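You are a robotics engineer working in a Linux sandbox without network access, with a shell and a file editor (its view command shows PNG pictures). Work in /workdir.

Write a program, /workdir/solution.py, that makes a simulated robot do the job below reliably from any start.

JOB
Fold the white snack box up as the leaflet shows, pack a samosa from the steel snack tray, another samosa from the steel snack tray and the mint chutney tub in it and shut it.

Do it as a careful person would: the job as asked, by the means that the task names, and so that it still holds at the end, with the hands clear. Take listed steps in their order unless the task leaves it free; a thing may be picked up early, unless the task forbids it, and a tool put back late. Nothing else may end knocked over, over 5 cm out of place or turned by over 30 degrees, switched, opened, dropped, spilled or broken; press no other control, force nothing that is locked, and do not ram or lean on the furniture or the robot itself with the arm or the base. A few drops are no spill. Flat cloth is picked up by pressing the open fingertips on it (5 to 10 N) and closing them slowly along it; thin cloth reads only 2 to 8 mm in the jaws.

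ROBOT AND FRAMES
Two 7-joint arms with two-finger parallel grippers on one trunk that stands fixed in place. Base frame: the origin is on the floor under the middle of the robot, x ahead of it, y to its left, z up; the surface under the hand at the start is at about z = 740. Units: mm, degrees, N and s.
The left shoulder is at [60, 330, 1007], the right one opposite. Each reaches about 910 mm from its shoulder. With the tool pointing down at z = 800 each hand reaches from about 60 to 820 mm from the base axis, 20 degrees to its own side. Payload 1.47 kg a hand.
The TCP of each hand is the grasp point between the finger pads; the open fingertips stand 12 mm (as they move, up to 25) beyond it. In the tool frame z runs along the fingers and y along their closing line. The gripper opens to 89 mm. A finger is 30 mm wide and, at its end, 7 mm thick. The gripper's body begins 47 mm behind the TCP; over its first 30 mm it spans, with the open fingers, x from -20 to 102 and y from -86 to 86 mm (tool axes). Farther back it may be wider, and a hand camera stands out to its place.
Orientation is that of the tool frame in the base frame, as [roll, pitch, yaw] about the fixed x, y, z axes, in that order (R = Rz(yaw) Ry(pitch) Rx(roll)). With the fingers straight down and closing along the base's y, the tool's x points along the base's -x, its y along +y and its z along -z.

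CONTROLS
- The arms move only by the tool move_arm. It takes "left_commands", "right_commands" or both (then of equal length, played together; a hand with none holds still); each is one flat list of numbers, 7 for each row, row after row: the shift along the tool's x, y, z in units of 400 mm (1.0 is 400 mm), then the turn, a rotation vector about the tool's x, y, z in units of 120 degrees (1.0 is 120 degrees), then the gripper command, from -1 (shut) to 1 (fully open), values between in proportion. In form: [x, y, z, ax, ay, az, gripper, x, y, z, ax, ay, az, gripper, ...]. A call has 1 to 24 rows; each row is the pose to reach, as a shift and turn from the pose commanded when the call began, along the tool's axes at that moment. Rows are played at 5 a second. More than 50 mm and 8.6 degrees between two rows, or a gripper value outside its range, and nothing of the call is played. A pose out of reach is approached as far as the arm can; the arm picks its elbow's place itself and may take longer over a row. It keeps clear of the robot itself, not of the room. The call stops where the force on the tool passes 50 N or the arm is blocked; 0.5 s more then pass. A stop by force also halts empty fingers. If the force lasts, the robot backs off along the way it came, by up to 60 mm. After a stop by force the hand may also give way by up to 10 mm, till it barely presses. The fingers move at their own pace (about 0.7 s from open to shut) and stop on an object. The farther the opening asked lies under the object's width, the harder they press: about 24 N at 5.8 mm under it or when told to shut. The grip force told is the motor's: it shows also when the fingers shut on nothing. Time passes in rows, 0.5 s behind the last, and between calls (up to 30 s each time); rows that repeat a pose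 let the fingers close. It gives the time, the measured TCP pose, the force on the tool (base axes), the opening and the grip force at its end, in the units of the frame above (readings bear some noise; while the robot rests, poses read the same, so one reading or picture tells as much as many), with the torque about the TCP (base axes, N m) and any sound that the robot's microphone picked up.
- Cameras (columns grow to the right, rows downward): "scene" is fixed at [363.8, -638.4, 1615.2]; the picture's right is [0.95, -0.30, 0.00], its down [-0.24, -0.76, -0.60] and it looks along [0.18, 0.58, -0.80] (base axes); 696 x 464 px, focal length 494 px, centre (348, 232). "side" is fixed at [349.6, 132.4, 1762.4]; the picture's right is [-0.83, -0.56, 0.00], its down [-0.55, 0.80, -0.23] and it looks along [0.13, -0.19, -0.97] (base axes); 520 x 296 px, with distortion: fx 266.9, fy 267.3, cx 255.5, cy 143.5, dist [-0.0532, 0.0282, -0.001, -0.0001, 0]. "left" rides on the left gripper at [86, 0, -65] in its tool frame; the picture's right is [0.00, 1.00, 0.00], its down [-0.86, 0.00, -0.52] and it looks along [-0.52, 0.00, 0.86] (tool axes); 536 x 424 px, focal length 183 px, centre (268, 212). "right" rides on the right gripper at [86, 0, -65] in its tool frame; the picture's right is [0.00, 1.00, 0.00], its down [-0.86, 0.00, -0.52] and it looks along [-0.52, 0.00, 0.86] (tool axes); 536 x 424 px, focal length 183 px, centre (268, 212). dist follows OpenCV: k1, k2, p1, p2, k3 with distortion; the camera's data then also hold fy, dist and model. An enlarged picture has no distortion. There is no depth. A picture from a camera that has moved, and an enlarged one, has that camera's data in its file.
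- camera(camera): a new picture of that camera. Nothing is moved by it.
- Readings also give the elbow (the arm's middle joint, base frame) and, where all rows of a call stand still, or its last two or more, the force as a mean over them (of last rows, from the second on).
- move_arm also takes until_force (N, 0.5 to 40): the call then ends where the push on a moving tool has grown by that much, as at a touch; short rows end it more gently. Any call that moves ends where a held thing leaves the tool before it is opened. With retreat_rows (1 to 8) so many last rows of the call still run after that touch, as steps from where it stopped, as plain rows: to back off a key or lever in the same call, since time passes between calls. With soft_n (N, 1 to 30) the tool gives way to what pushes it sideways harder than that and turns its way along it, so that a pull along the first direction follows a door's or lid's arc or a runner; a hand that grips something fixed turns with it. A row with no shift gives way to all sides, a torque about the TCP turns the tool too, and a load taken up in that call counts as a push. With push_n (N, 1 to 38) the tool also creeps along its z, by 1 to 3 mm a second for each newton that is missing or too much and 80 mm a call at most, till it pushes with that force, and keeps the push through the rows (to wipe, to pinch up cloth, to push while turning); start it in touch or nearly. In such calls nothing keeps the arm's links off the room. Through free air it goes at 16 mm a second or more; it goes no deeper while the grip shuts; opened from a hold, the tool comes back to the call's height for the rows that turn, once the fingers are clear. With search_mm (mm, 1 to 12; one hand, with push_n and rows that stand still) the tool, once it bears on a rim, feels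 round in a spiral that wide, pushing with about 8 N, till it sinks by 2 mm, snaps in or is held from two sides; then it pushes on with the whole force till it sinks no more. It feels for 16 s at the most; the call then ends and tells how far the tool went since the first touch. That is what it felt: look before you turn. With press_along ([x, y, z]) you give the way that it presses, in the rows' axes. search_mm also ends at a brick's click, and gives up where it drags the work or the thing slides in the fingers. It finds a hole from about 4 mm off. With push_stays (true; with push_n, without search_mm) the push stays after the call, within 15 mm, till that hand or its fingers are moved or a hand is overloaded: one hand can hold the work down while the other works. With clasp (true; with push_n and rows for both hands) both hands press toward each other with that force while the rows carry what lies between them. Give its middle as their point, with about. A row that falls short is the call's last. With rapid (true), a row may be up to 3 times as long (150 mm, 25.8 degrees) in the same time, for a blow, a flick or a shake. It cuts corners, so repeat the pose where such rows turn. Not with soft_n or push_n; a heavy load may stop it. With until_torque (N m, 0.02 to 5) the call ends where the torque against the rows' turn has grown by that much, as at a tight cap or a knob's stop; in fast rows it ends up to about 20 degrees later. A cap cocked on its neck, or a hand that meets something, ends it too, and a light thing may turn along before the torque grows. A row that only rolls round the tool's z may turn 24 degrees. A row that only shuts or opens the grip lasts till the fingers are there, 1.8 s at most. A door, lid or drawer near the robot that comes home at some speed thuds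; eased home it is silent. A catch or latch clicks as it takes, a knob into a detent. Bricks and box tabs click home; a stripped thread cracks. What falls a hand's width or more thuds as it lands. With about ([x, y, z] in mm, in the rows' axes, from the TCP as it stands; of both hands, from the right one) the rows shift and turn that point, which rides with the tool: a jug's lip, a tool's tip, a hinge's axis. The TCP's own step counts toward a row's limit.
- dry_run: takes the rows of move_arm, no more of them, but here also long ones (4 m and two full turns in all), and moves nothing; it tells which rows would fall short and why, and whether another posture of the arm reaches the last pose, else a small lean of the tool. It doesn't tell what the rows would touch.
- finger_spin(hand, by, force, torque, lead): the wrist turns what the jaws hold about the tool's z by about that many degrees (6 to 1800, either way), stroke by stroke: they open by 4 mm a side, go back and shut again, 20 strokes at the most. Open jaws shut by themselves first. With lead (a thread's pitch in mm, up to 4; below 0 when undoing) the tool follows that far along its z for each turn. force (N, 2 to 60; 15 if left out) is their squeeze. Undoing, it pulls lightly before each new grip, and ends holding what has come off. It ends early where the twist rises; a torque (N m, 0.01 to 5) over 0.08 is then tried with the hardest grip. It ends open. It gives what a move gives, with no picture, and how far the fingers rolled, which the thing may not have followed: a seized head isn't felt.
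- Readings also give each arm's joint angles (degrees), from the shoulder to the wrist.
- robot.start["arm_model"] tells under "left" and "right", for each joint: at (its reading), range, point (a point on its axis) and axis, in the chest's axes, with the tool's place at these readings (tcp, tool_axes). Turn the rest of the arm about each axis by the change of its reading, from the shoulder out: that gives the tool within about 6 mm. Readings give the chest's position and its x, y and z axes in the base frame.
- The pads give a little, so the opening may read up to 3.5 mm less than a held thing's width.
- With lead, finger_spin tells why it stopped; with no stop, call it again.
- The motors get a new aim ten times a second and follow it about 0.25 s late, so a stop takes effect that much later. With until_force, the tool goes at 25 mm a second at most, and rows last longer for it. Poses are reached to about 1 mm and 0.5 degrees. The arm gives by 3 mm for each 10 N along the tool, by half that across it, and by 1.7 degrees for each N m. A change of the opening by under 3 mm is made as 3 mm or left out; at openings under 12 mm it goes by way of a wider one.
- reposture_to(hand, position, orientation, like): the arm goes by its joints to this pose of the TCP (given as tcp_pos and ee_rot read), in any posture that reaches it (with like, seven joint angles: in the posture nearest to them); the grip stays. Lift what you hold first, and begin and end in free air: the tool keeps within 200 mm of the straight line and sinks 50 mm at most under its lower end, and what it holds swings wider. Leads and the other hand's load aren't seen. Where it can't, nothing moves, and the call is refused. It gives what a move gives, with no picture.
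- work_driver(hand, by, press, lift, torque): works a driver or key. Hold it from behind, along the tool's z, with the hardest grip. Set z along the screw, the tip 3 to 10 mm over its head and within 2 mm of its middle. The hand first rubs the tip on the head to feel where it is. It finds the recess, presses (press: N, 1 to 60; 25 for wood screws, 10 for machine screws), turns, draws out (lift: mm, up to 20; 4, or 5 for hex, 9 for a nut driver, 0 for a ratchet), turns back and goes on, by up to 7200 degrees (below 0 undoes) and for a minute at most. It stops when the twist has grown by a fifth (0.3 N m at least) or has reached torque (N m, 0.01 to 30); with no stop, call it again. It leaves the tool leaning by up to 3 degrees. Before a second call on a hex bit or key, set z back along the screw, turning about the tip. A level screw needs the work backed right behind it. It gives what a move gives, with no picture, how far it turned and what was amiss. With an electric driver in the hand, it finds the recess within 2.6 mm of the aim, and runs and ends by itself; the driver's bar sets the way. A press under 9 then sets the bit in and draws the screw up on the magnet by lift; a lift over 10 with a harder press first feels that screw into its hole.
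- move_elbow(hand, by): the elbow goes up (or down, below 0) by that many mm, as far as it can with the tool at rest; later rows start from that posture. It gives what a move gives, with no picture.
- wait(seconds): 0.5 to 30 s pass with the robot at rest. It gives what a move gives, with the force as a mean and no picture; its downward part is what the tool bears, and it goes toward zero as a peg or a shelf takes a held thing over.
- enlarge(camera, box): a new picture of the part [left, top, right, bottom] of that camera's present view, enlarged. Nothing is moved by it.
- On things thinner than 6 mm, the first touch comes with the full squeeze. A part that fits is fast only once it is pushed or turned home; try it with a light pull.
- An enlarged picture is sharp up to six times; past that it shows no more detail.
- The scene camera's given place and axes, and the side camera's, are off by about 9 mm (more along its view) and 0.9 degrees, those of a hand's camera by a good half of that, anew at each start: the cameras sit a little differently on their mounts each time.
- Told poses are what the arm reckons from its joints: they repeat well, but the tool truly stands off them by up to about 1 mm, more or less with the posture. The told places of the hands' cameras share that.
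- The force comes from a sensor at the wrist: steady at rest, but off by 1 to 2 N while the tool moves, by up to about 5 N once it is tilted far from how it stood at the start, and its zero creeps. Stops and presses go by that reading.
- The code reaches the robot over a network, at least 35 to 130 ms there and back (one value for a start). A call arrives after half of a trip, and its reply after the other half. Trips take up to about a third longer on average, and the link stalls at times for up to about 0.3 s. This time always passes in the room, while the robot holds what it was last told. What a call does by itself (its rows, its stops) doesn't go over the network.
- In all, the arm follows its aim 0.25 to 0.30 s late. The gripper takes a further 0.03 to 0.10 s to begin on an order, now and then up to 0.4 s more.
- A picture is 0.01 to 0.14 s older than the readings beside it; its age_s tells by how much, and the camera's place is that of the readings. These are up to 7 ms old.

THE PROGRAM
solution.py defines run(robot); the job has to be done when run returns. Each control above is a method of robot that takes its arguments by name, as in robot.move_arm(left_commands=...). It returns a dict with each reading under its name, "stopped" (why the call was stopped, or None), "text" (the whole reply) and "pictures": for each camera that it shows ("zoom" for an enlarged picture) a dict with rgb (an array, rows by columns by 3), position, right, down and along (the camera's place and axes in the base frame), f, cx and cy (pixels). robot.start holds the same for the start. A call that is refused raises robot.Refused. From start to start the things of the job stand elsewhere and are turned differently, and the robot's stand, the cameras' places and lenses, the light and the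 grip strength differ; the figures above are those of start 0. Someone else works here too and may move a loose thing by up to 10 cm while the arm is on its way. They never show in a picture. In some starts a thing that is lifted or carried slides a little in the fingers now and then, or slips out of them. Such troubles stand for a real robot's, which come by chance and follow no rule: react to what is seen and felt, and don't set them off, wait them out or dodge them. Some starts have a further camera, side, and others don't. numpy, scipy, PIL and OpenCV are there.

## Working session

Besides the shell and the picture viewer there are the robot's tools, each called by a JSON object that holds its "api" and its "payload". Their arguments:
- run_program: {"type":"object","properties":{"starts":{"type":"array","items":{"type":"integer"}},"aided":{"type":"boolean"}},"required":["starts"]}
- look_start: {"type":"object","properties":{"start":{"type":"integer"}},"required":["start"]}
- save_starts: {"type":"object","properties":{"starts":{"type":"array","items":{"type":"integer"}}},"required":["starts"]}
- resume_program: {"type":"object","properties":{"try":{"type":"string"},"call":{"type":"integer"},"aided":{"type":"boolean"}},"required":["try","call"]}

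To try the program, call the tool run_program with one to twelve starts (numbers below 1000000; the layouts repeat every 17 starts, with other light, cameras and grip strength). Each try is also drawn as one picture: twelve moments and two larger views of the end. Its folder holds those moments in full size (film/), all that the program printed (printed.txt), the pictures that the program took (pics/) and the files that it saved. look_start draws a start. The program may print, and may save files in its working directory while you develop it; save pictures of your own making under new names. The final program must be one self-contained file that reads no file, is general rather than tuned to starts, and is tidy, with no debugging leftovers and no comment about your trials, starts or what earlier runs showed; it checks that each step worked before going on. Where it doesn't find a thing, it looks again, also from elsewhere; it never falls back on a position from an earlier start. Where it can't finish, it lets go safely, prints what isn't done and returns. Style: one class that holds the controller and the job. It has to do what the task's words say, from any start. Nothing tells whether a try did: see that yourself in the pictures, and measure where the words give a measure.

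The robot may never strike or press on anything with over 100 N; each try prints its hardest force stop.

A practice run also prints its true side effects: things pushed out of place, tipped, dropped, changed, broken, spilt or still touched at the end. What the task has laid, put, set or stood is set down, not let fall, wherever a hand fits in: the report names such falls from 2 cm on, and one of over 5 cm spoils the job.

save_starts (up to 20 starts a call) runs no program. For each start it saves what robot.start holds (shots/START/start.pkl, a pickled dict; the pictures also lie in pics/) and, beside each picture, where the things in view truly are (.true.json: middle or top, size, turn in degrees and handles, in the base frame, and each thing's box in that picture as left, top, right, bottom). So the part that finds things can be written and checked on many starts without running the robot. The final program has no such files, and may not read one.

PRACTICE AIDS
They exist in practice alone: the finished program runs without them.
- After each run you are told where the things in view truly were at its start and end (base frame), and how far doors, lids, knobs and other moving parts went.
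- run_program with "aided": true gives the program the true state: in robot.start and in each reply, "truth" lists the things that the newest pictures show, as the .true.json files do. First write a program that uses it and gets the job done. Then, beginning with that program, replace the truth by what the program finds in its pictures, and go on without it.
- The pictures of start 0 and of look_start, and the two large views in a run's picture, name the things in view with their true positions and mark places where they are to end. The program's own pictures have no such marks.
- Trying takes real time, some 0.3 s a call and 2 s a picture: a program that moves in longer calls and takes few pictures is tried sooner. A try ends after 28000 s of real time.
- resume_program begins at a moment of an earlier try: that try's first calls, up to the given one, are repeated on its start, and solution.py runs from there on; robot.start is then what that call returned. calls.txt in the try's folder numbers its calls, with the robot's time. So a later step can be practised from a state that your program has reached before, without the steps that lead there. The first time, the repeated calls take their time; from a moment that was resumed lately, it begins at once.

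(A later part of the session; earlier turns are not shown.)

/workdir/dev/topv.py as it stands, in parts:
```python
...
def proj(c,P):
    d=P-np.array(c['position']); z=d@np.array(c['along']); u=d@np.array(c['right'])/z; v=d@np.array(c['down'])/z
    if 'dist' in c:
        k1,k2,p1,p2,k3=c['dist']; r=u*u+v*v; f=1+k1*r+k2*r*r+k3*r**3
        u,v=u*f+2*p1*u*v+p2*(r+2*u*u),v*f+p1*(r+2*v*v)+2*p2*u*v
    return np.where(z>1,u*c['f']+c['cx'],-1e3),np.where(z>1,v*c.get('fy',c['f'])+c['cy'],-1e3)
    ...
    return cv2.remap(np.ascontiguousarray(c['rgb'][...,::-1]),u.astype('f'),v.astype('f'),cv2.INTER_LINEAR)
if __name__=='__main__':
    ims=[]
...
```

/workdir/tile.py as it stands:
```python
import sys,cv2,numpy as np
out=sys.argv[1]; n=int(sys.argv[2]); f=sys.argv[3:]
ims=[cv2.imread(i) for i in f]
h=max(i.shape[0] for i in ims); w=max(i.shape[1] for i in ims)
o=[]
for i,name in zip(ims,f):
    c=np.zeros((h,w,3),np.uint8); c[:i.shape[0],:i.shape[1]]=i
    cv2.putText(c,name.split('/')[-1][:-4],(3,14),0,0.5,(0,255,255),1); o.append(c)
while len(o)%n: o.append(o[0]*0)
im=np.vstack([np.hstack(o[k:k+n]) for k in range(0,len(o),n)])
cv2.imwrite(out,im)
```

```bash
cd /workdir; head -c 3200 $(ls -d runs/* | tail -1)/printed.txt | tail -n +8
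```

```text
dragged t 25.5 | l p[413.3 -18.2 765.7] F[2.6 0.9 8.5] w0.0 | r p[ 386.5 -295.9  765.9] F[3.  1.1 6.8] w0.0
 ANG  [442.0, -85.0, 741.0] 180.0 0
SHORT left 5.0 mm 0.3 deg [101.9, 27.7, -61.1, 119.8, 31.7, 50.4, 118.2] []
SHORT right 6.7 mm 0.4 deg [30.1, -17.5, -25.3, 156.3, -11.5, 40.1, 8.6] []
hold t 33.4 | l p[306.  -35.1 822.7] F[0.2 0.  0.2] w60.1 | r p[ 504.5 -153.8  765.6] F[-6.1 -2.2 19.8] w0.0
 ANG LLW:0 [444.0, -84.0, 741.0] 180.0 0
in [148.9 -50.1  -4.9] F [ 3.  -0.3  0.2] M -25 ang 0.0 tilt 0 [445.0, -84.0, 741.0]
5 [148.1 -50.1  -0.1] F [ 1.7 -1.  -0.7] M 34 ang 4.6 tilt 0 [445.0, -84.0, 741.0]
10 [147.  -50.1   5.2] F [ 2.3 -0.8 -1.1] M 66 ang 9.9 tilt 0 [446.0, -83.0, 741.0]
15 [145.9 -50.    9.1] F [ 2.5 -0.7 -1.4] M 93 ang 14.1 tilt 0 [446.0, -83.0, 741.0]
20 [144.4 -50.1  14.5] F [ 2.1 -0.6 -1.2] M 89 ang 19.2 tilt 0 [446.0, -83.0, 741.0]
25 [143.  -50.3  18.5] F [ 3.  -1.2 -1. ] M 101 ang 22.4 tilt 0 [447.0, -83.0, 741.0]
30 [140.8 -50.2  23.4] F [ 2.8 -1.4 -0.6] M 93 ang 27.9 tilt 0 [447.0, -83.0, 741.0]
push [133.2 -48.7  22.2] F [ 6.8 -1.1  2. ] M 76 ang 34.1 tilt 0 [449.0, -83.0, 741.0]
released [160.4 -49.6  21.2] F [ 0.1 -0.2  0.1] M -4 ang 12.9 tilt 0 [449.0, -83.0, 741.0]
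30 [136.9 -50.9  21.5] F [11.6 -3.8  5. ] M 45 ang 31.3 tilt 0 [454.0, -83.0, 741.0]
50 [123.5 -49.7  32.1] F [ 3.8 -0.5  1.8] M 72 ang 53.4 tilt 0 [454.0, -83.0, 741.0]
70 [110.  -50.5  38.8] F [1.9 0.4 0.9] M 62 ang 69.9 tilt 0 [454.0, -83.0, 741.0]
back [154.5 -50.1  10.4] F [-0.4  0.1  0.3] M -22 ang 33.9 tilt 0 [454.0, -83.0, 741.0]
5s [154.6 -50.3  10. ] F [-0.3 -0.2  0.1] M -9 ang 33.9 tilt 0 [454.0, -82.0, 741.0]
50 [121.3 -50.   32.2] F [ 0.8 -0.7 -0.3] M 34 ang 57.8 tilt 0 [454.0, -82.0, 741.0]
70 [109.8 -50.   38.6] F [ 1.6 -0.7  0.6] M 52 ang 70.7 tilt 0 [454.0, -82.0, 741.0]
90 [ 95.7 -50.1  41.4] F [1.2 0.1 0.3] M 49 ang 85.5 tilt 0 [454.0, -82.0, 741.0]
back [154.7 -50.2  10.5] F [-0.3  0.1  0.2] M -15 ang 42.3 tilt 0 [454.0, -82.0, 741.0]
5s [154.7 -50.3  10.4] F [-0.4  0.   0.1] M -8 ang 42.2 tilt 0 [454.0, -82.0, 741.0]
70 [109.5 -50.1  38.8] F [0.8 0.1 0.2] M 29 ang 71.4 tilt 0 [453.0, -82.0, 741.0]
90 [ 96.3 -50.   40.9] F [ 0.9 -0.5  0.1] M 37 ang 85.3 tilt 0 [453.0, -82.0, 741.0]
110 [ 82.2 -49.9  39. ] F [1.3 0.8 0.8] M 62 ang 103.6 tilt 0 [453.0, -82.0, 741.0]
back [154.7 -49.8  10. ] F [-0.2 -0.   0.5] M -31 ang 51.9 tilt 0 [453.0, -82.0, 741.0]
5s [154.6 -50.    9.9] F [-0.2 -0.   0.2] M -17 ang 51.9 tilt 0 [453.0, -82.0, 741.0]
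90 [ 96.  -49.4  41.1] F [ 0.7 -0.2  0.1] M 29 ang 85.7 tilt 0 [453.0, -82.0, 741.0]
110 [ 82.5 -50.   39.2] F [1.7 0.4 0.6] M 73 ang 103.2 tilt 0 [453.
```

```bash
cd /workdir; tail -32 runs/014_start6/calls.txt | tr '\n' ';'; cat > dev/outl.py <<'E'
import sys; sys.path.insert(0,'dev')
from topv import *
def load(f):
    c=json.load(open(f[:-4]+'.json')); c['rgb']=cv2.imread(f)[...,::-1]; return c
def boxview(c,cx,cy,yaw,x0,x1,y0,y1,res):
    X,Y=np.meshgrid(np.arange(x1,x0,-res),np.arange(y0,y1,res),indexing='ij')
    a=np.radians(yaw); P=np.dstack([cx+X*np.cos(a)-Y*np.sin(a),cy+X*np.sin(a)+Y*np.cos(a),X*0+741.5])
    u,v=proj(c,P)
    im=cv2.remap(np.ascontiguousarray(c['rgb'][...,::-1]),u.astype('f'),v.astype('f'),cv2.INTER_CUBIC)
    g=cv2.normalize(im,None,-200,300,cv2.NORM_MINMAX)
    for x in range(int(np.ceil(x0/10)*10),x1,10):
        r=int(round((x1-x)/res)); g[r,::4]=(0,0,255) if x%50==0 else (255,120,0); cv2.putText(g,str(x),(0,r),0,0.35,(0,0,255))
    for y in range(int(np.ceil(y0/10)*10),y1,10):
        r=int(round((y-y0)/res)); g[::4,r]=(0,0,255) if y%50==0 else (255,120,0); cv2.putText(g,str(y),(r,10),0,0.33,(0,0,255))
    return g
if __name__=='__main__':
    d='runs/003_start16/pics/'
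    a=boxview(load(d+'003_zoom.png'),473,-171,171.3,0,170,-215,-40,0.25)
    b=boxview(load(d+'010_zoom.png'),473,-171,171.3,0,170,60,350,0.25)
    cv2.imwrite('v/a.png',np.hstack([a,b]))
E
python3 dev/outl.py
```

```text
49 104.5 s wait;50 105.6 s move_arm;51 107.4 s move_arm;52 109.2 s move_arm;53 111.0 s move_arm;54 112.9 s move_arm;55 114.7 s move_arm;56 116.5 s move_arm;57 121.4 s move_arm;58 127.0 s wait;59 128.2 s move_arm;60 129.9 s move_arm;61 131.7 s move_arm;62 133.5 s move_arm;63 135.3 s move_arm;64 137.1 s move_arm;65 138.8 s move_arm;66 140.6 s move_arm;67 145.6 s move_arm;68 151.4 s wait;69 152.6 s move_arm;70 154.3 s move_arm;71 156.1 s move_arm;72 157.9 s move_arm;73 159.7 s move_arm;74 161.5 s move_arm;75 163.2 s move_arm;76 165.0 s move_arm;77 166.8 s move_arm;78 171.8 s move_arm;79 177.3 s wait;80 207.9 s wait;Traceback (most recent call last):
  File "/workdir/dev/outl.py", line 18, in <module>
    a=boxview(load(d+'003_zoom.png'),473,-171,171.3,0,170,-215,-40,0.25)
  File "/workdir/dev/outl.py", line 12, in boxview
    r=int(round((x1-x)/res)); g[r,::4]=(0,0,255) if x%50==0 else (255,120,0); cv2.putText(g,str(x),(0,r),0,0.35,(0,0,255))
                              ~^^^^^^^
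IndexError: index 680 is out of bounds for axis 0 with size 680
```

View /workdir/v/a.png

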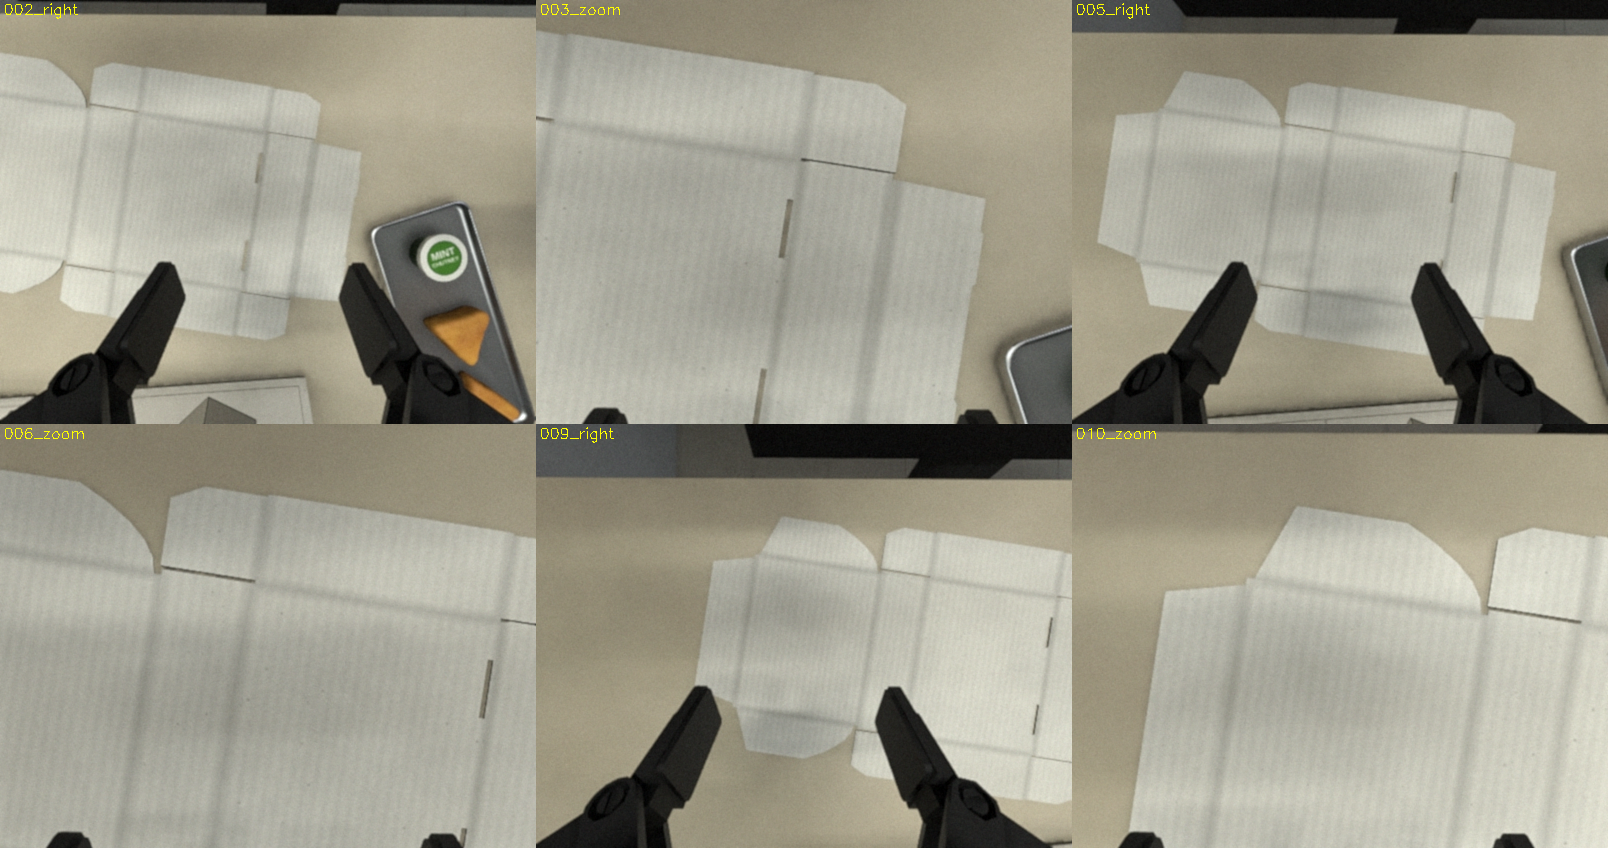

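View /workdir/runs/014_start6/film.png

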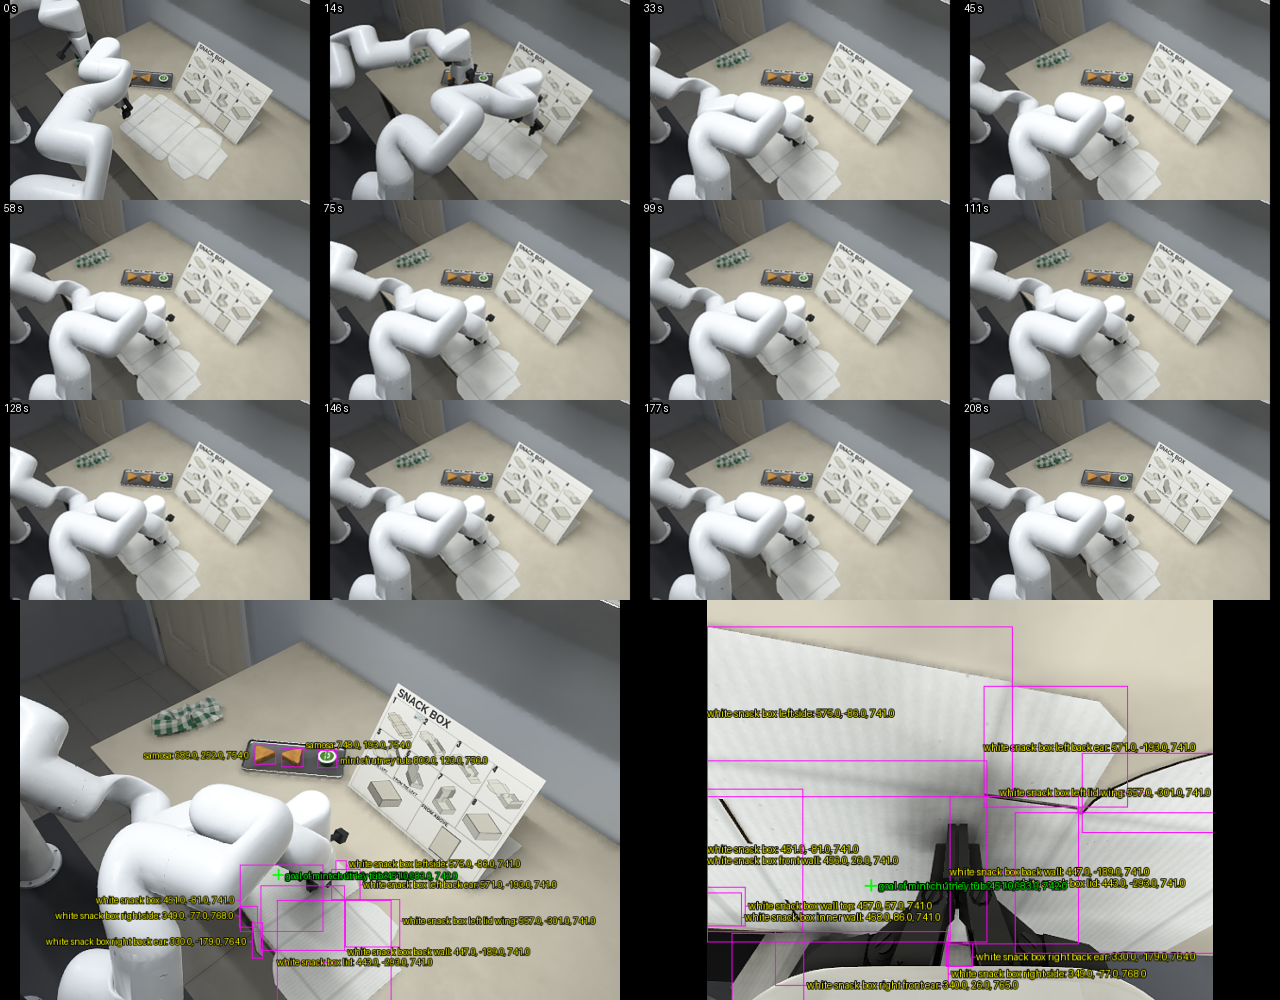

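```bash
cd /workdir; ls; ls dev v runs; cat dev/lib0.py; cat dev/e6.py; cat dev/outl.py
```

```text
dev
pics
runs
shots
solution.py
start0
t_geo.py
t_list.py
tile.py
v
dev:
e1.py
e2.py
e3.py
e4.py
e5.py
e6.py
lib0.py
mk.sh
outl.py
topv.py

runs:
002_start2
003_start16
004_start16
005_start16
006_start16
007_start2
008_start6
009_start6
010_start6
011_start6
012_start16
013_start16
014_start6

v:
a.png
b.png
scenes0.png
scenes1.png
scenes2.png
top0.png
top1.png
import numpy as np, json, time
from scipy.spatial.transform import Rotation as Rot, Slerp
np.set_printoptions(precision=1,suppress=True,linewidth=200)
A=lambda *a: np.array(a,float)
def rz(d): return Rot.from_euler('z',d,degrees=True).as_matrix()
def rx(d): return Rot.from_euler('x',d,degrees=True).as_matrix()
def ry(d): return Rot.from_euler('y',d,degrees=True).as_matrix()
def rax(ax,d): ax=np.array(ax,float); return Rot.from_rotvec(ax/np.linalg.norm(ax)*np.radians(d)).as_matrix()
DOWN=np.diag([-1.,1,-1])
H=('left','right')
class Bot:
    def __init__(s,robot):
        s.r=robot; s.last=robot.start; s.truth={}
        s.p={};s.R={};s.g={}
        if 'left_tcp_pos' not in s.last: s.last=robot.wait(seconds=0.5)
        s.note(robot.start)
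        for h in H:
            s.sync(h); w=s.last[h+'_grip_width']; s.g[h]=-1 if s.last[h+'_grip_force']>5 else min(1,w/44.5-1)
    def note(s,r):
        if 'left_tcp_pos' in r: s.last=r
        for t in r.get('truth') or []:
            s.truth[t['name'].replace('white snack box ','')]=t
        return r
    def pos(s,h): return np.array(s.last[h+'_tcp_pos'],float)
    def rot(s,h): return Rot.from_euler('xyz',s.last[h+'_ee_rot'],degrees=True).as_matrix()
    def force(s,h): return np.array(s.last[h+'_force'],float)
    def sync(s,h): s.p[h]=s.pos(h); s.R[h]=s.rot(h)
    def rows(s,paths,step=40,turn=8):
        n=max(len(v) for v in paths.values())
        cur={h:(s.p[h],s.R[h],s.g[h]) for h in paths}; out={h:[] for h in paths}
        for i in range(n):
            nxt={}
            for h,v in paths.items():
                w=list(v[min(i,len(v)-1)])+[None]*2
                nxt[h]=tuple(cur[h][k] if w[k] is None else w[k] for k in range(3))
            m=1
            for h in paths:
                m=max(m,int(np.ceil(np.linalg.norm(nxt[h][0]-cur[h][0])/step-1e-6)),int(np.ceil(np.degrees(Rot.from_matrix(cur[h][1].T@nxt[h][1]).magnitude())/turn-1e-6)))
            for h in paths:
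                rv=Rot.from_matrix(cur[h][1].T@nxt[h][1]).as_rotvec()
                for k in range(1,m+1):
                    f=k/m
                    out[h].append((cur[h][0]+(nxt[h][0]-cur[h][0])*f,cur[h][1]@Rot.from_rotvec(rv*f).as_matrix(),cur[h][2]+(nxt[h][2]-cur[h][2])*f))
            cur=nxt
        return out
    def enc(s,h,rows):
        o=[]
        for p,R,g in rows:
            o+=list(s.R[h].T@(p-s.p[h])/400)+list(np.degrees(Rot.from_matrix(s.R[h].T@R).as_rotvec())/120)+[float(np.clip(g,-1,1))]
        return [float(x) for x in o]
    def play(s,paths,step=40,turn=8,**kw):
        rows=s.rows(paths,step,turn); n=len(next(iter(rows.values()))); 
        per=int(np.ceil(n/np.ceil(n/24)))
        i=0
        while i<n:
            j=min(n,i+per)
            r=s.note(s.r.move_arm(**{h+'_commands':s.enc(h,v[i:j]) for h,v in rows.items()},**kw))
            for h,v in rows.items(): s.p[h],s.R[h],s.g[h]=v[j-1]
            if r['stopped'] or 'push_n' in kw or 'soft_n' in kw:
                for h in rows: s.sync(h)
            for h in rows:
                e=np.linalg.norm(s.pos(h)-s.p[h]); a=np.degrees(Rot.from_matrix(s.rot(h).T@s.R[h]).magnitude())
                if e>3+0.4*np.linalg.norm(s.force(h)) or a>2.5:
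                    print('SHORT',h,'%.1f mm %.1f deg'%(e,a),s.last[h+'_joint angles'],[l for l in r['text'].split('\n') if 'short' in l or 'reach' in l]); s.sync(h); s.nshort=getattr(s,'nshort',0)+1
                    if s.nshort>3: raise SystemExit
            if r['stopped']:
                if 'until_force' not in kw: print('STOPPED',r['stopped']); raise SystemExit
                return r
            i=j
        return r
    def go(s,h,p=None,R=None,g=None,**kw):
        return s.play({h:[(None if p is None else np.array(p,float),R,g)]},**kw)
    def grip(s,h,w):
        g=-1 if w<=0 else min(1,w/44.5-1)
        return s.play({h:[(None,None,g)]})
    def show(s,tag=''):
        l=s.last
        print(tag,'t',l['time'],*[f"| {h[0]} p{s.pos(h)} F{s.force(h)} w{l[h+'_grip_width']}" for h in H])
    def angles(s,tag='',cam='scene'):
        if cam: s.note(s.r.camera(camera=cam))
        print(tag,'ANG',' '.join(''.join(x[0] for x in k.split()).upper()+('id' if k=='lid' else '')+':%.0f'%v['now'] for k,v in sorted(s.truth.items()) if 'now' in v and abs(v['now'])>0.4),s.truth['white snack box']['centre'],s.truth['white snack box']['yaw'],s.truth['white snack box']['tilt'])
    def boxframe(s):
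        T=s.truth;b=T['white snack box']
        s.c=np.array(b['centre'],float); s.c[2]=740
        ys=[]
        for n,off in (('back wall',0),('front wall',180),('lid',0)):
            if n in T: a=T[n]['axis']; ys.append(np.exp(1j*(np.arctan2(a[1],a[0])+np.radians(off))))
        ys.append(np.exp(1j*np.radians(b['yaw'])))
        s.B=rz(np.degrees(np.angle(np.mean(ys))))
    def W(s,x,y,z): return s.c+s.B@A(x,y,z)
def tipz(w): return 12+np.sqrt(55**2-(w/2-9)**2)-42.04
def spin(b,h,y0,y1,p=None):
    n=max(1,int(np.ceil(abs(y1-y0)/60)))
    p0=b.p[h]; p=p0 if p is None else p
    return [(p0+(p-p0)*k/n,rz(y0+(y1-y0)*k/n)@DOWN) for k in range(1,n+1)]
def run(robot):
    b=Bot(robot); b.boxframe()
    yaw=np.degrees(np.arctan2(b.B[1,0],b.B[0,0]))%360-180
    b.play({'right':spin(b,'right',0,yaw-180,b.W(0,220,200))})
    b.play({'left':spin(b,'left',0,yaw+270,b.W(0,-100,200))})
    b.play({'left':[(b.W(-40,-60,60),None,-1),(b.W(-40,-60,30),)],'right':[(b.W(-40,220,60),None,-1),(b.W(-40,220,30),)]})
    b.play({'left':[(None,)]*6,'right':[(None,)]*6},push_n=8); b.show('press')
    for k in range(5):
        b.boxframe()
        dl=A(441+0-b.W(0,-60,0)[0],0,0); dr=A(441-b.W(0,220,0)[0],0,0)
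        if max(abs(dl[0]),abs(dr[0]))<3: break
        b.play({'left':[(b.p['left']+dl*1.1,)],'right':[(b.p['right']+dr*1.1,)]},push_n=8,step=10); b.show('dragged'); b.angles(cam=None)
    b.play({h:[(b.p[h]+A(0,0,80),)] for h in H}); b.boxframe()
    for h in H: b.sync(h)
    R0=rz(np.degrees(np.arctan2(b.B[1,0],b.B[0,0]))+90)@DOWN; w=60
    h='left'
    R=R0
    sy=np.sign(R[:,1]@b.B[:,0])
    def tip(x,y,z): return (b.W(x,y,z)-R@off,R,-1 if w==0 else w/44.5-1)
    def where(): return b.B.T@(b.pos(h)+b.rot(h)@off-b.c)
    off=A(0,sy*w/2,tipz(w))
    b.play({h:[tip(165,-50,60)]})
    b.go('right',b.W(-60,70,60),g=-1); b.go('right',b.W(-60,70,30))
    b.play({'right':[(None,None,None)]*6},push_n=20,push_stays=True); b.show('hold')
    b.boxframe()
    def ang(): return b.truth['right side']['now']
    def rep(tag):
        F=b.B.T@(np.array(b.last.get(h+'_mean force',b.last[h+'_force']))-f0); p=where()
        t=b.truth['white snack box']
        print(tag,p,'F',F,'M %.0f'%(-(p[0]-96)*F[2]+p[2]*F[0]),'ang',ang(),'tilt',t['tilt'],t['centre'])
    R=rax(b.B[:,1],10)@R0
    b.play({h:[tip(160,-50,60),tip(160,-50,-6)]}); b.angles(cam='left')
    b.note(robot.wait(seconds=1)); f0=b.force(h)
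    b.play({h:[tip(147,-50,-6)]},step=3); rep('in')
    for a in (5,10,15,20,25,30):
        b.play({h:[tip(96+51*np.cos(np.radians(a)),-50,-6+56*np.sin(np.radians(a)))]*3},step=3); rep(a)
    b.play({h:[tip(130,-50,20)]*3},step=3); rep('push')
    b.play({h:[tip(160,-50,20)]},step=5); b.sync(h); rep('released')
    R=R0
    def at(a,r=40): return tip(96+r*np.cos(np.radians(a)),-50,1+r*np.sin(np.radians(a)))
    b.play({h:[tip(160,-50,6)]},step=5); b.boxframe()
    b.note(robot.wait(seconds=1)); f0=b.force(h)
    for top in (70,90,110,130,150,170):
        b.play({h:[tip(155,-50,6),tip(140,-50,10)]},step=8)
        for a in np.arange(30,top+1,20):
            b.play({h:[at(a-10),at(a),at(a),at(a)]},step=5)
            if a>=top-40: rep(a)
        b.play({h:[at(a) for a in np.linspace(top,20,10)]+[tip(155,-50,10)]},step=8); rep('back')
        b.note(robot.wait(seconds=5)); rep('5s')
        if ang()<3: return
    b.note(robot.wait(seconds=30)); rep('30s')
import sys; sys.path.insert(0,'dev')
from topv import *
def load(f):
    c=json.load(open(f[:-4]+'.json')); c['rgb']=cv2.imread(f)[...,::-1]; return c
def boxview(c,cx,cy,yaw,x0,x1,y0,y1,res):
    X,Y=np.meshgrid(np.arange(x1,x0,-res),np.arange(y0,y1,res),indexing='ij')
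    a=np.radians(yaw); P=np.dstack([cx+X*np.cos(a)-Y*np.sin(a),cy+X*np.sin(a)+Y*np.cos(a),X*0+741.5])
    u,v=proj(c,P)
    im=cv2.remap(np.ascontiguousarray(c['rgb'][...,::-1]),u.astype('f'),v.astype('f'),cv2.INTER_CUBIC)
    g=cv2.normalize(im,None,-200,300,cv2.NORM_MINMAX)
    for x in range(int(np.ceil(x0/10)*10),x1,10):
        r=int(round((x1-x)/res)); g[r,::4]=(0,0,255) if x%50==0 else (255,120,0); cv2.putText(g,str(x),(0,r),0,0.35,(0,0,255))
    for y in range(int(np.ceil(y0/10)*10),y1,10):
        r=int(round((y-y0)/res)); g[::4,r]=(0,0,255) if y%50==0 else (255,120,0); cv2.putText(g,str(y),(r,10),0,0.33,(0,0,255))
    return g
if __name__=='__main__':
    d='runs/003_start16/pics/'
    a=boxview(load(d+'003_zoom.png'),473,-171,171.3,0,170,-215,-40,0.25)
    b=boxview(load(d+'010_zoom.png'),473,-171,171.3,0,170,60,350,0.25)
    cv2.imwrite('v/a.png',np.hstack([a,b]))
```

View /workdir/start0/pics/000_scene.png

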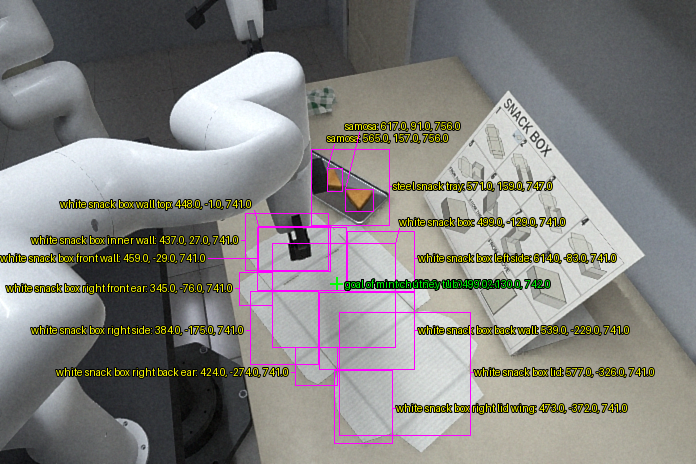

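```bash
cd /workdir; sed -i 's/r=int(round((x1-x)\/res)); /r=min(len(g)-1,int(round((x1-x)\/res))); /; s/r=int(round((y-y0)\/res)); /r=min(g.shape[1]-1,int(round((y-y0)\/res))); /' dev/outl.py; python dev/outl.py; ls runs/002_start2/pics runs/003_start16/pics; cat shots/0/pics/*scene.true.json | head -c 6000
```

```text
runs/002_start2/pics:
000_left.json
000_left.png
000_right.json
000_right.png
000_scene.json
000_scene.png
000_side.json
000_side.png
001_zoom.json
001_zoom.png
002_zoom.json
002_zoom.png
003_zoom.json
003_zoom.png
004_zoom.json
004_zoom.png
005_zoom.json
005_zoom.png
006_zoom.json
006_zoom.png
007_zoom.json
007_zoom.png
008_zoom.json
008_zoom.png

runs/003_start16/pics:
000_left.json
000_left.png
000_right.json
000_right.png
000_scene.json
000_scene.png
000_side.json
000_side.png
002_right.json
002_right.png
003_zoom.json
003_zoom.png
005_right.json
005_right.png
006_zoom.json
006_zoom.png
009_right.json
009_right.png
010_zoom.json
010_zoom.png
015_right.json
015_right.png
016_zoom.json
016_zoom.png
018_right.json
018_right.png
019_zoom.json
019_zoom.png
021_right.json
021_right.png
022_zoom.json
022_zoom.png
026_right.json
026_right.png
027_zoom.json
027_zoom.png
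029_right.json
029_right.png
030_zoom.json
030_zoom.png
{"time_s": 0.0, "things": [{"name": "white snack box", "centre": [499.0, -129.0, 741.0], "size": [192.0, 159.0, 2.0], "yaw": -158.0, "tilt": 0, "foot_top_z": [740.0, 742.0], "box": [272, 243, 395, 347]}, {"name": "samosa", "centre": [565.0, 157.0, 756.0], "size": [63.0, 56.0, 21.0], "yaw": 92.0, "tilt": 1, "foot_top_z": [744.0, 767.0], "box": [327, 168, 342, 191]}, {"name": "white snack box inside", "top": [499.0, -130.0, 742.0], "size": [166.0, 126.0], "yaw": -158.0}, {"name": "samosa", "centre": [617.0, 91.0, 756.0], "size": [63.0, 57.0, 21.0], "yaw": 42.0, "tilt": 1, "foot_top_z": [744.0, 767.0], "box": [345, 189, 373, 211]}, {"name": "mint chutney tub", "centre": [520.0, 233.0, 757.0], "size": [51.0, 51.0, 24.0], "yaw": 34.0, "tilt": 1, "foot_top_z": [745.0, 769.0]}, {"name": "white snack box right side", "centre": [384.0, -175.0, 741.0], "moves": "turns", "axis": [-0.37, 0.93, 0.0], "pivot": [410.0, -165.0, 741.0], "now": 0.0, "shut_open": [90.0, 0.0], "box": [250, 291, 318, 364]}, {"name": "white snack box right back ear", "centre": [424.0, -274.0, 741.0], "handles": [[436.0, -293.0, 741.0]], "moves": "turns", "axis": [-0.93, -0.37, 0.0], "pivot": [412.0, -247.0, 741.0], "now": -0.0, "shut_open": [90.0, 0.0], "box": [295, 347, 337, 385]}, {"name": "white snack box back wall", "centre": [539.0, -229.0, 741.0], "moves": "turns", "axis": [-0.93, -0.37, 0.0], "pivot": [529.0, -203.0, 741.0], "now": -0.0, "shut_open": [90.0, 0.0], "box": [319, 292, 414, 369]}, {"name": "white snack box right front ear", "centre": [345.0, -76.0, 741.0], "handles": [[340.0, -53.0, 741.0]], "moves": "turns", "axis": [0.93, 0.37, 0.0], "pivot": [355.0, -104.0, 741.0], "now": 0.0, "shut_open": [90.0, 0.0], "box": [239, 272, 272, 305]},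 {"name": "white snack box front wall", "centre": [459.0, -29.0, 741.0], "moves": "turns", "axis": [0.93, 0.37, 0.0], "pivot": [469.0, -55.0, 741.0], "now": 0.0, "shut_open": [90.0, 0.0], "box": [257, 227, 346, 290]}, {"name": "white snack box wall top", "centre": [448.0, -1.0, 741.0], "moves": "turns", "axis": [0.93, 0.37, 0.0], "pivot": [449.0, -3.0, 741.0], "now": 0.0, "shut_open": [90.0, 0.0], "box": [258, 226, 330, 271]}, {"name": "white snack box inner wall", "centre": [437.0, 27.0, 741.0], "handles": [[429.0, 45.0, 741.0]], "moves": "turns", "axis": [0.93, 0.37, 0.0], "pivot": [447.0, 1.0, 741.0], "now": 0.0, "shut_open": [90.0, 0.0], "box": [245, 213, 328, 270]}, {"name": "white snack box left side", "centre": [614.0, -83.0, 741.0], "moves": "turns", "axis": [0.37, -0.93, 0.0], "pivot": [588.0, -94.0, 741.0], "now": -0.2, "shut_open": [90.0, 0.0], "box": [347, 231, 414, 291]}, {"name": "white snack box right lid wing", "centre": [473.0, -372.0, 741.0], "handles": [[460.0, -392.0, 741.0]], "moves": "turns", "axis": [-0.37, 0.93, 0.0], "pivot": [492.0, -360.0, 741.0], "now": 0.0, "shut_open": [90.0, 0.0], "box": [334, 370, 392, 443]}, {"name": "white snack box lid", "centre": [577.0, -326.0, 741.0], "moves": "turns", "axis": [-0.93, -0.37, 0.0], "pivot": [549.0, -255.0, 741.0], "now": -0.0, "shut_open": [90.0, 0.0], "box": [339, 312, 470, 435]}, {"name": "steel snack tray", "centre": [571.0, 159.0, 747.0], "size": [120.0, 280.0, 12.0], "yaw": 34.0, "tilt": 1, "foot_top_z": [740.0, 754.0], "box": [311, 149, 389, 225]}]}
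```

View /workdir/v/a.png

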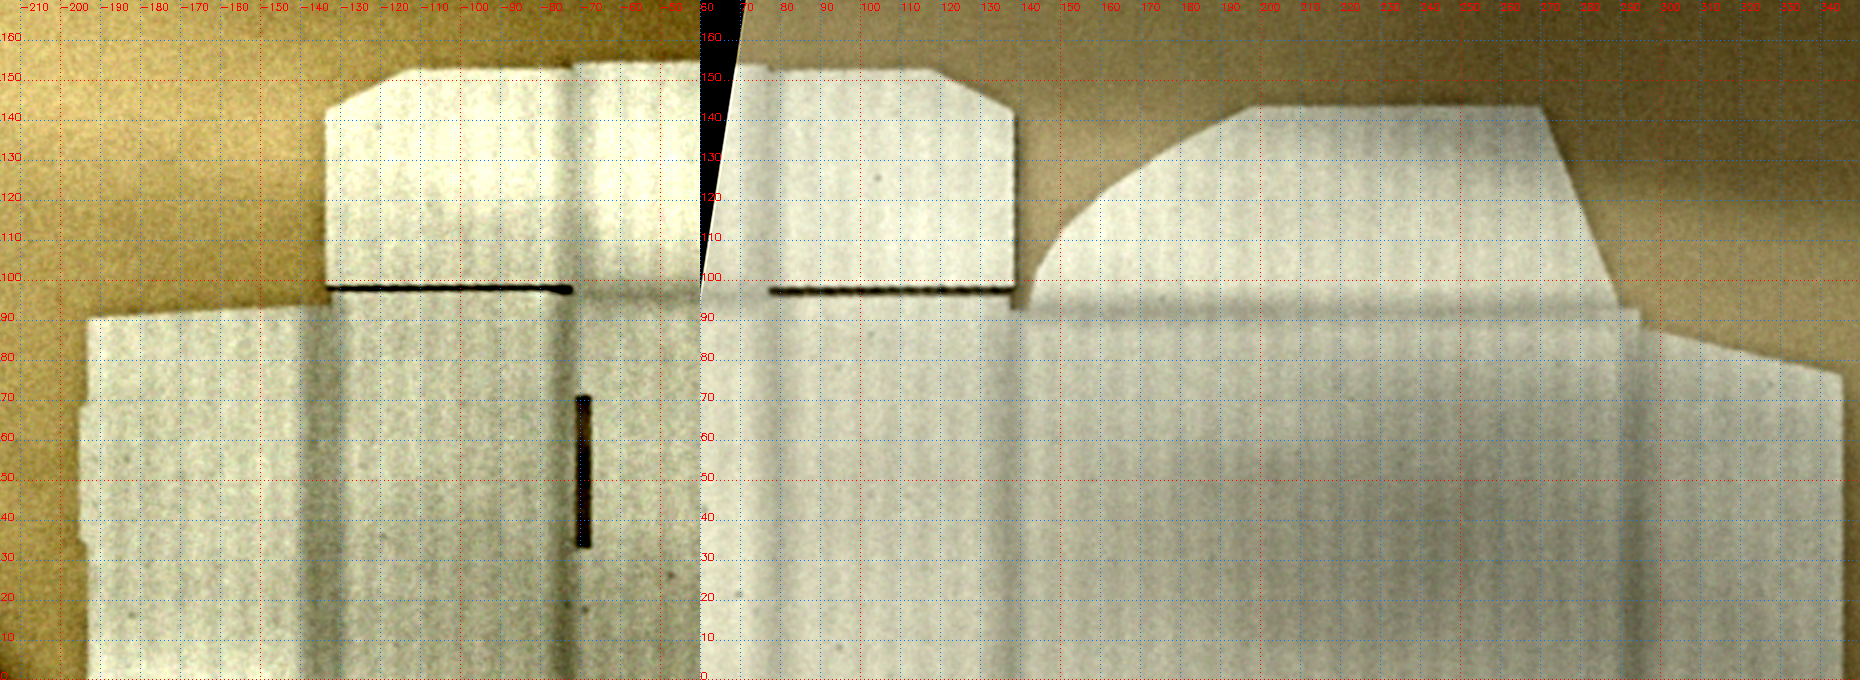

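```bash
cd /workdir; python - <<'E'
import cv2,glob
for f in sorted(glob.glob('runs/002_start2/pics/*zoom.png')): print(f,cv2.imread(f).shape)
E
python tile.py v/a.png 3 runs/002_start2/pics/00[1-6]_zoom.png
```

```text
runs/002_start2/pics/001_zoom.png (464, 696, 3)
runs/002_start2/pics/002_zoom.png (464, 696, 3)
runs/002_start2/pics/003_zoom.png (464, 696, 3)
runs/002_start2/pics/004_zoom.png (464, 696, 3)
runs/002_start2/pics/005_zoom.png (464, 696, 3)
runs/002_start2/pics/006_zoom.png (464, 696, 3)
runs/002_start2/pics/007_zoom.png (464, 696, 3)
runs/002_start2/pics/008_zoom.png (464, 696, 3)
```

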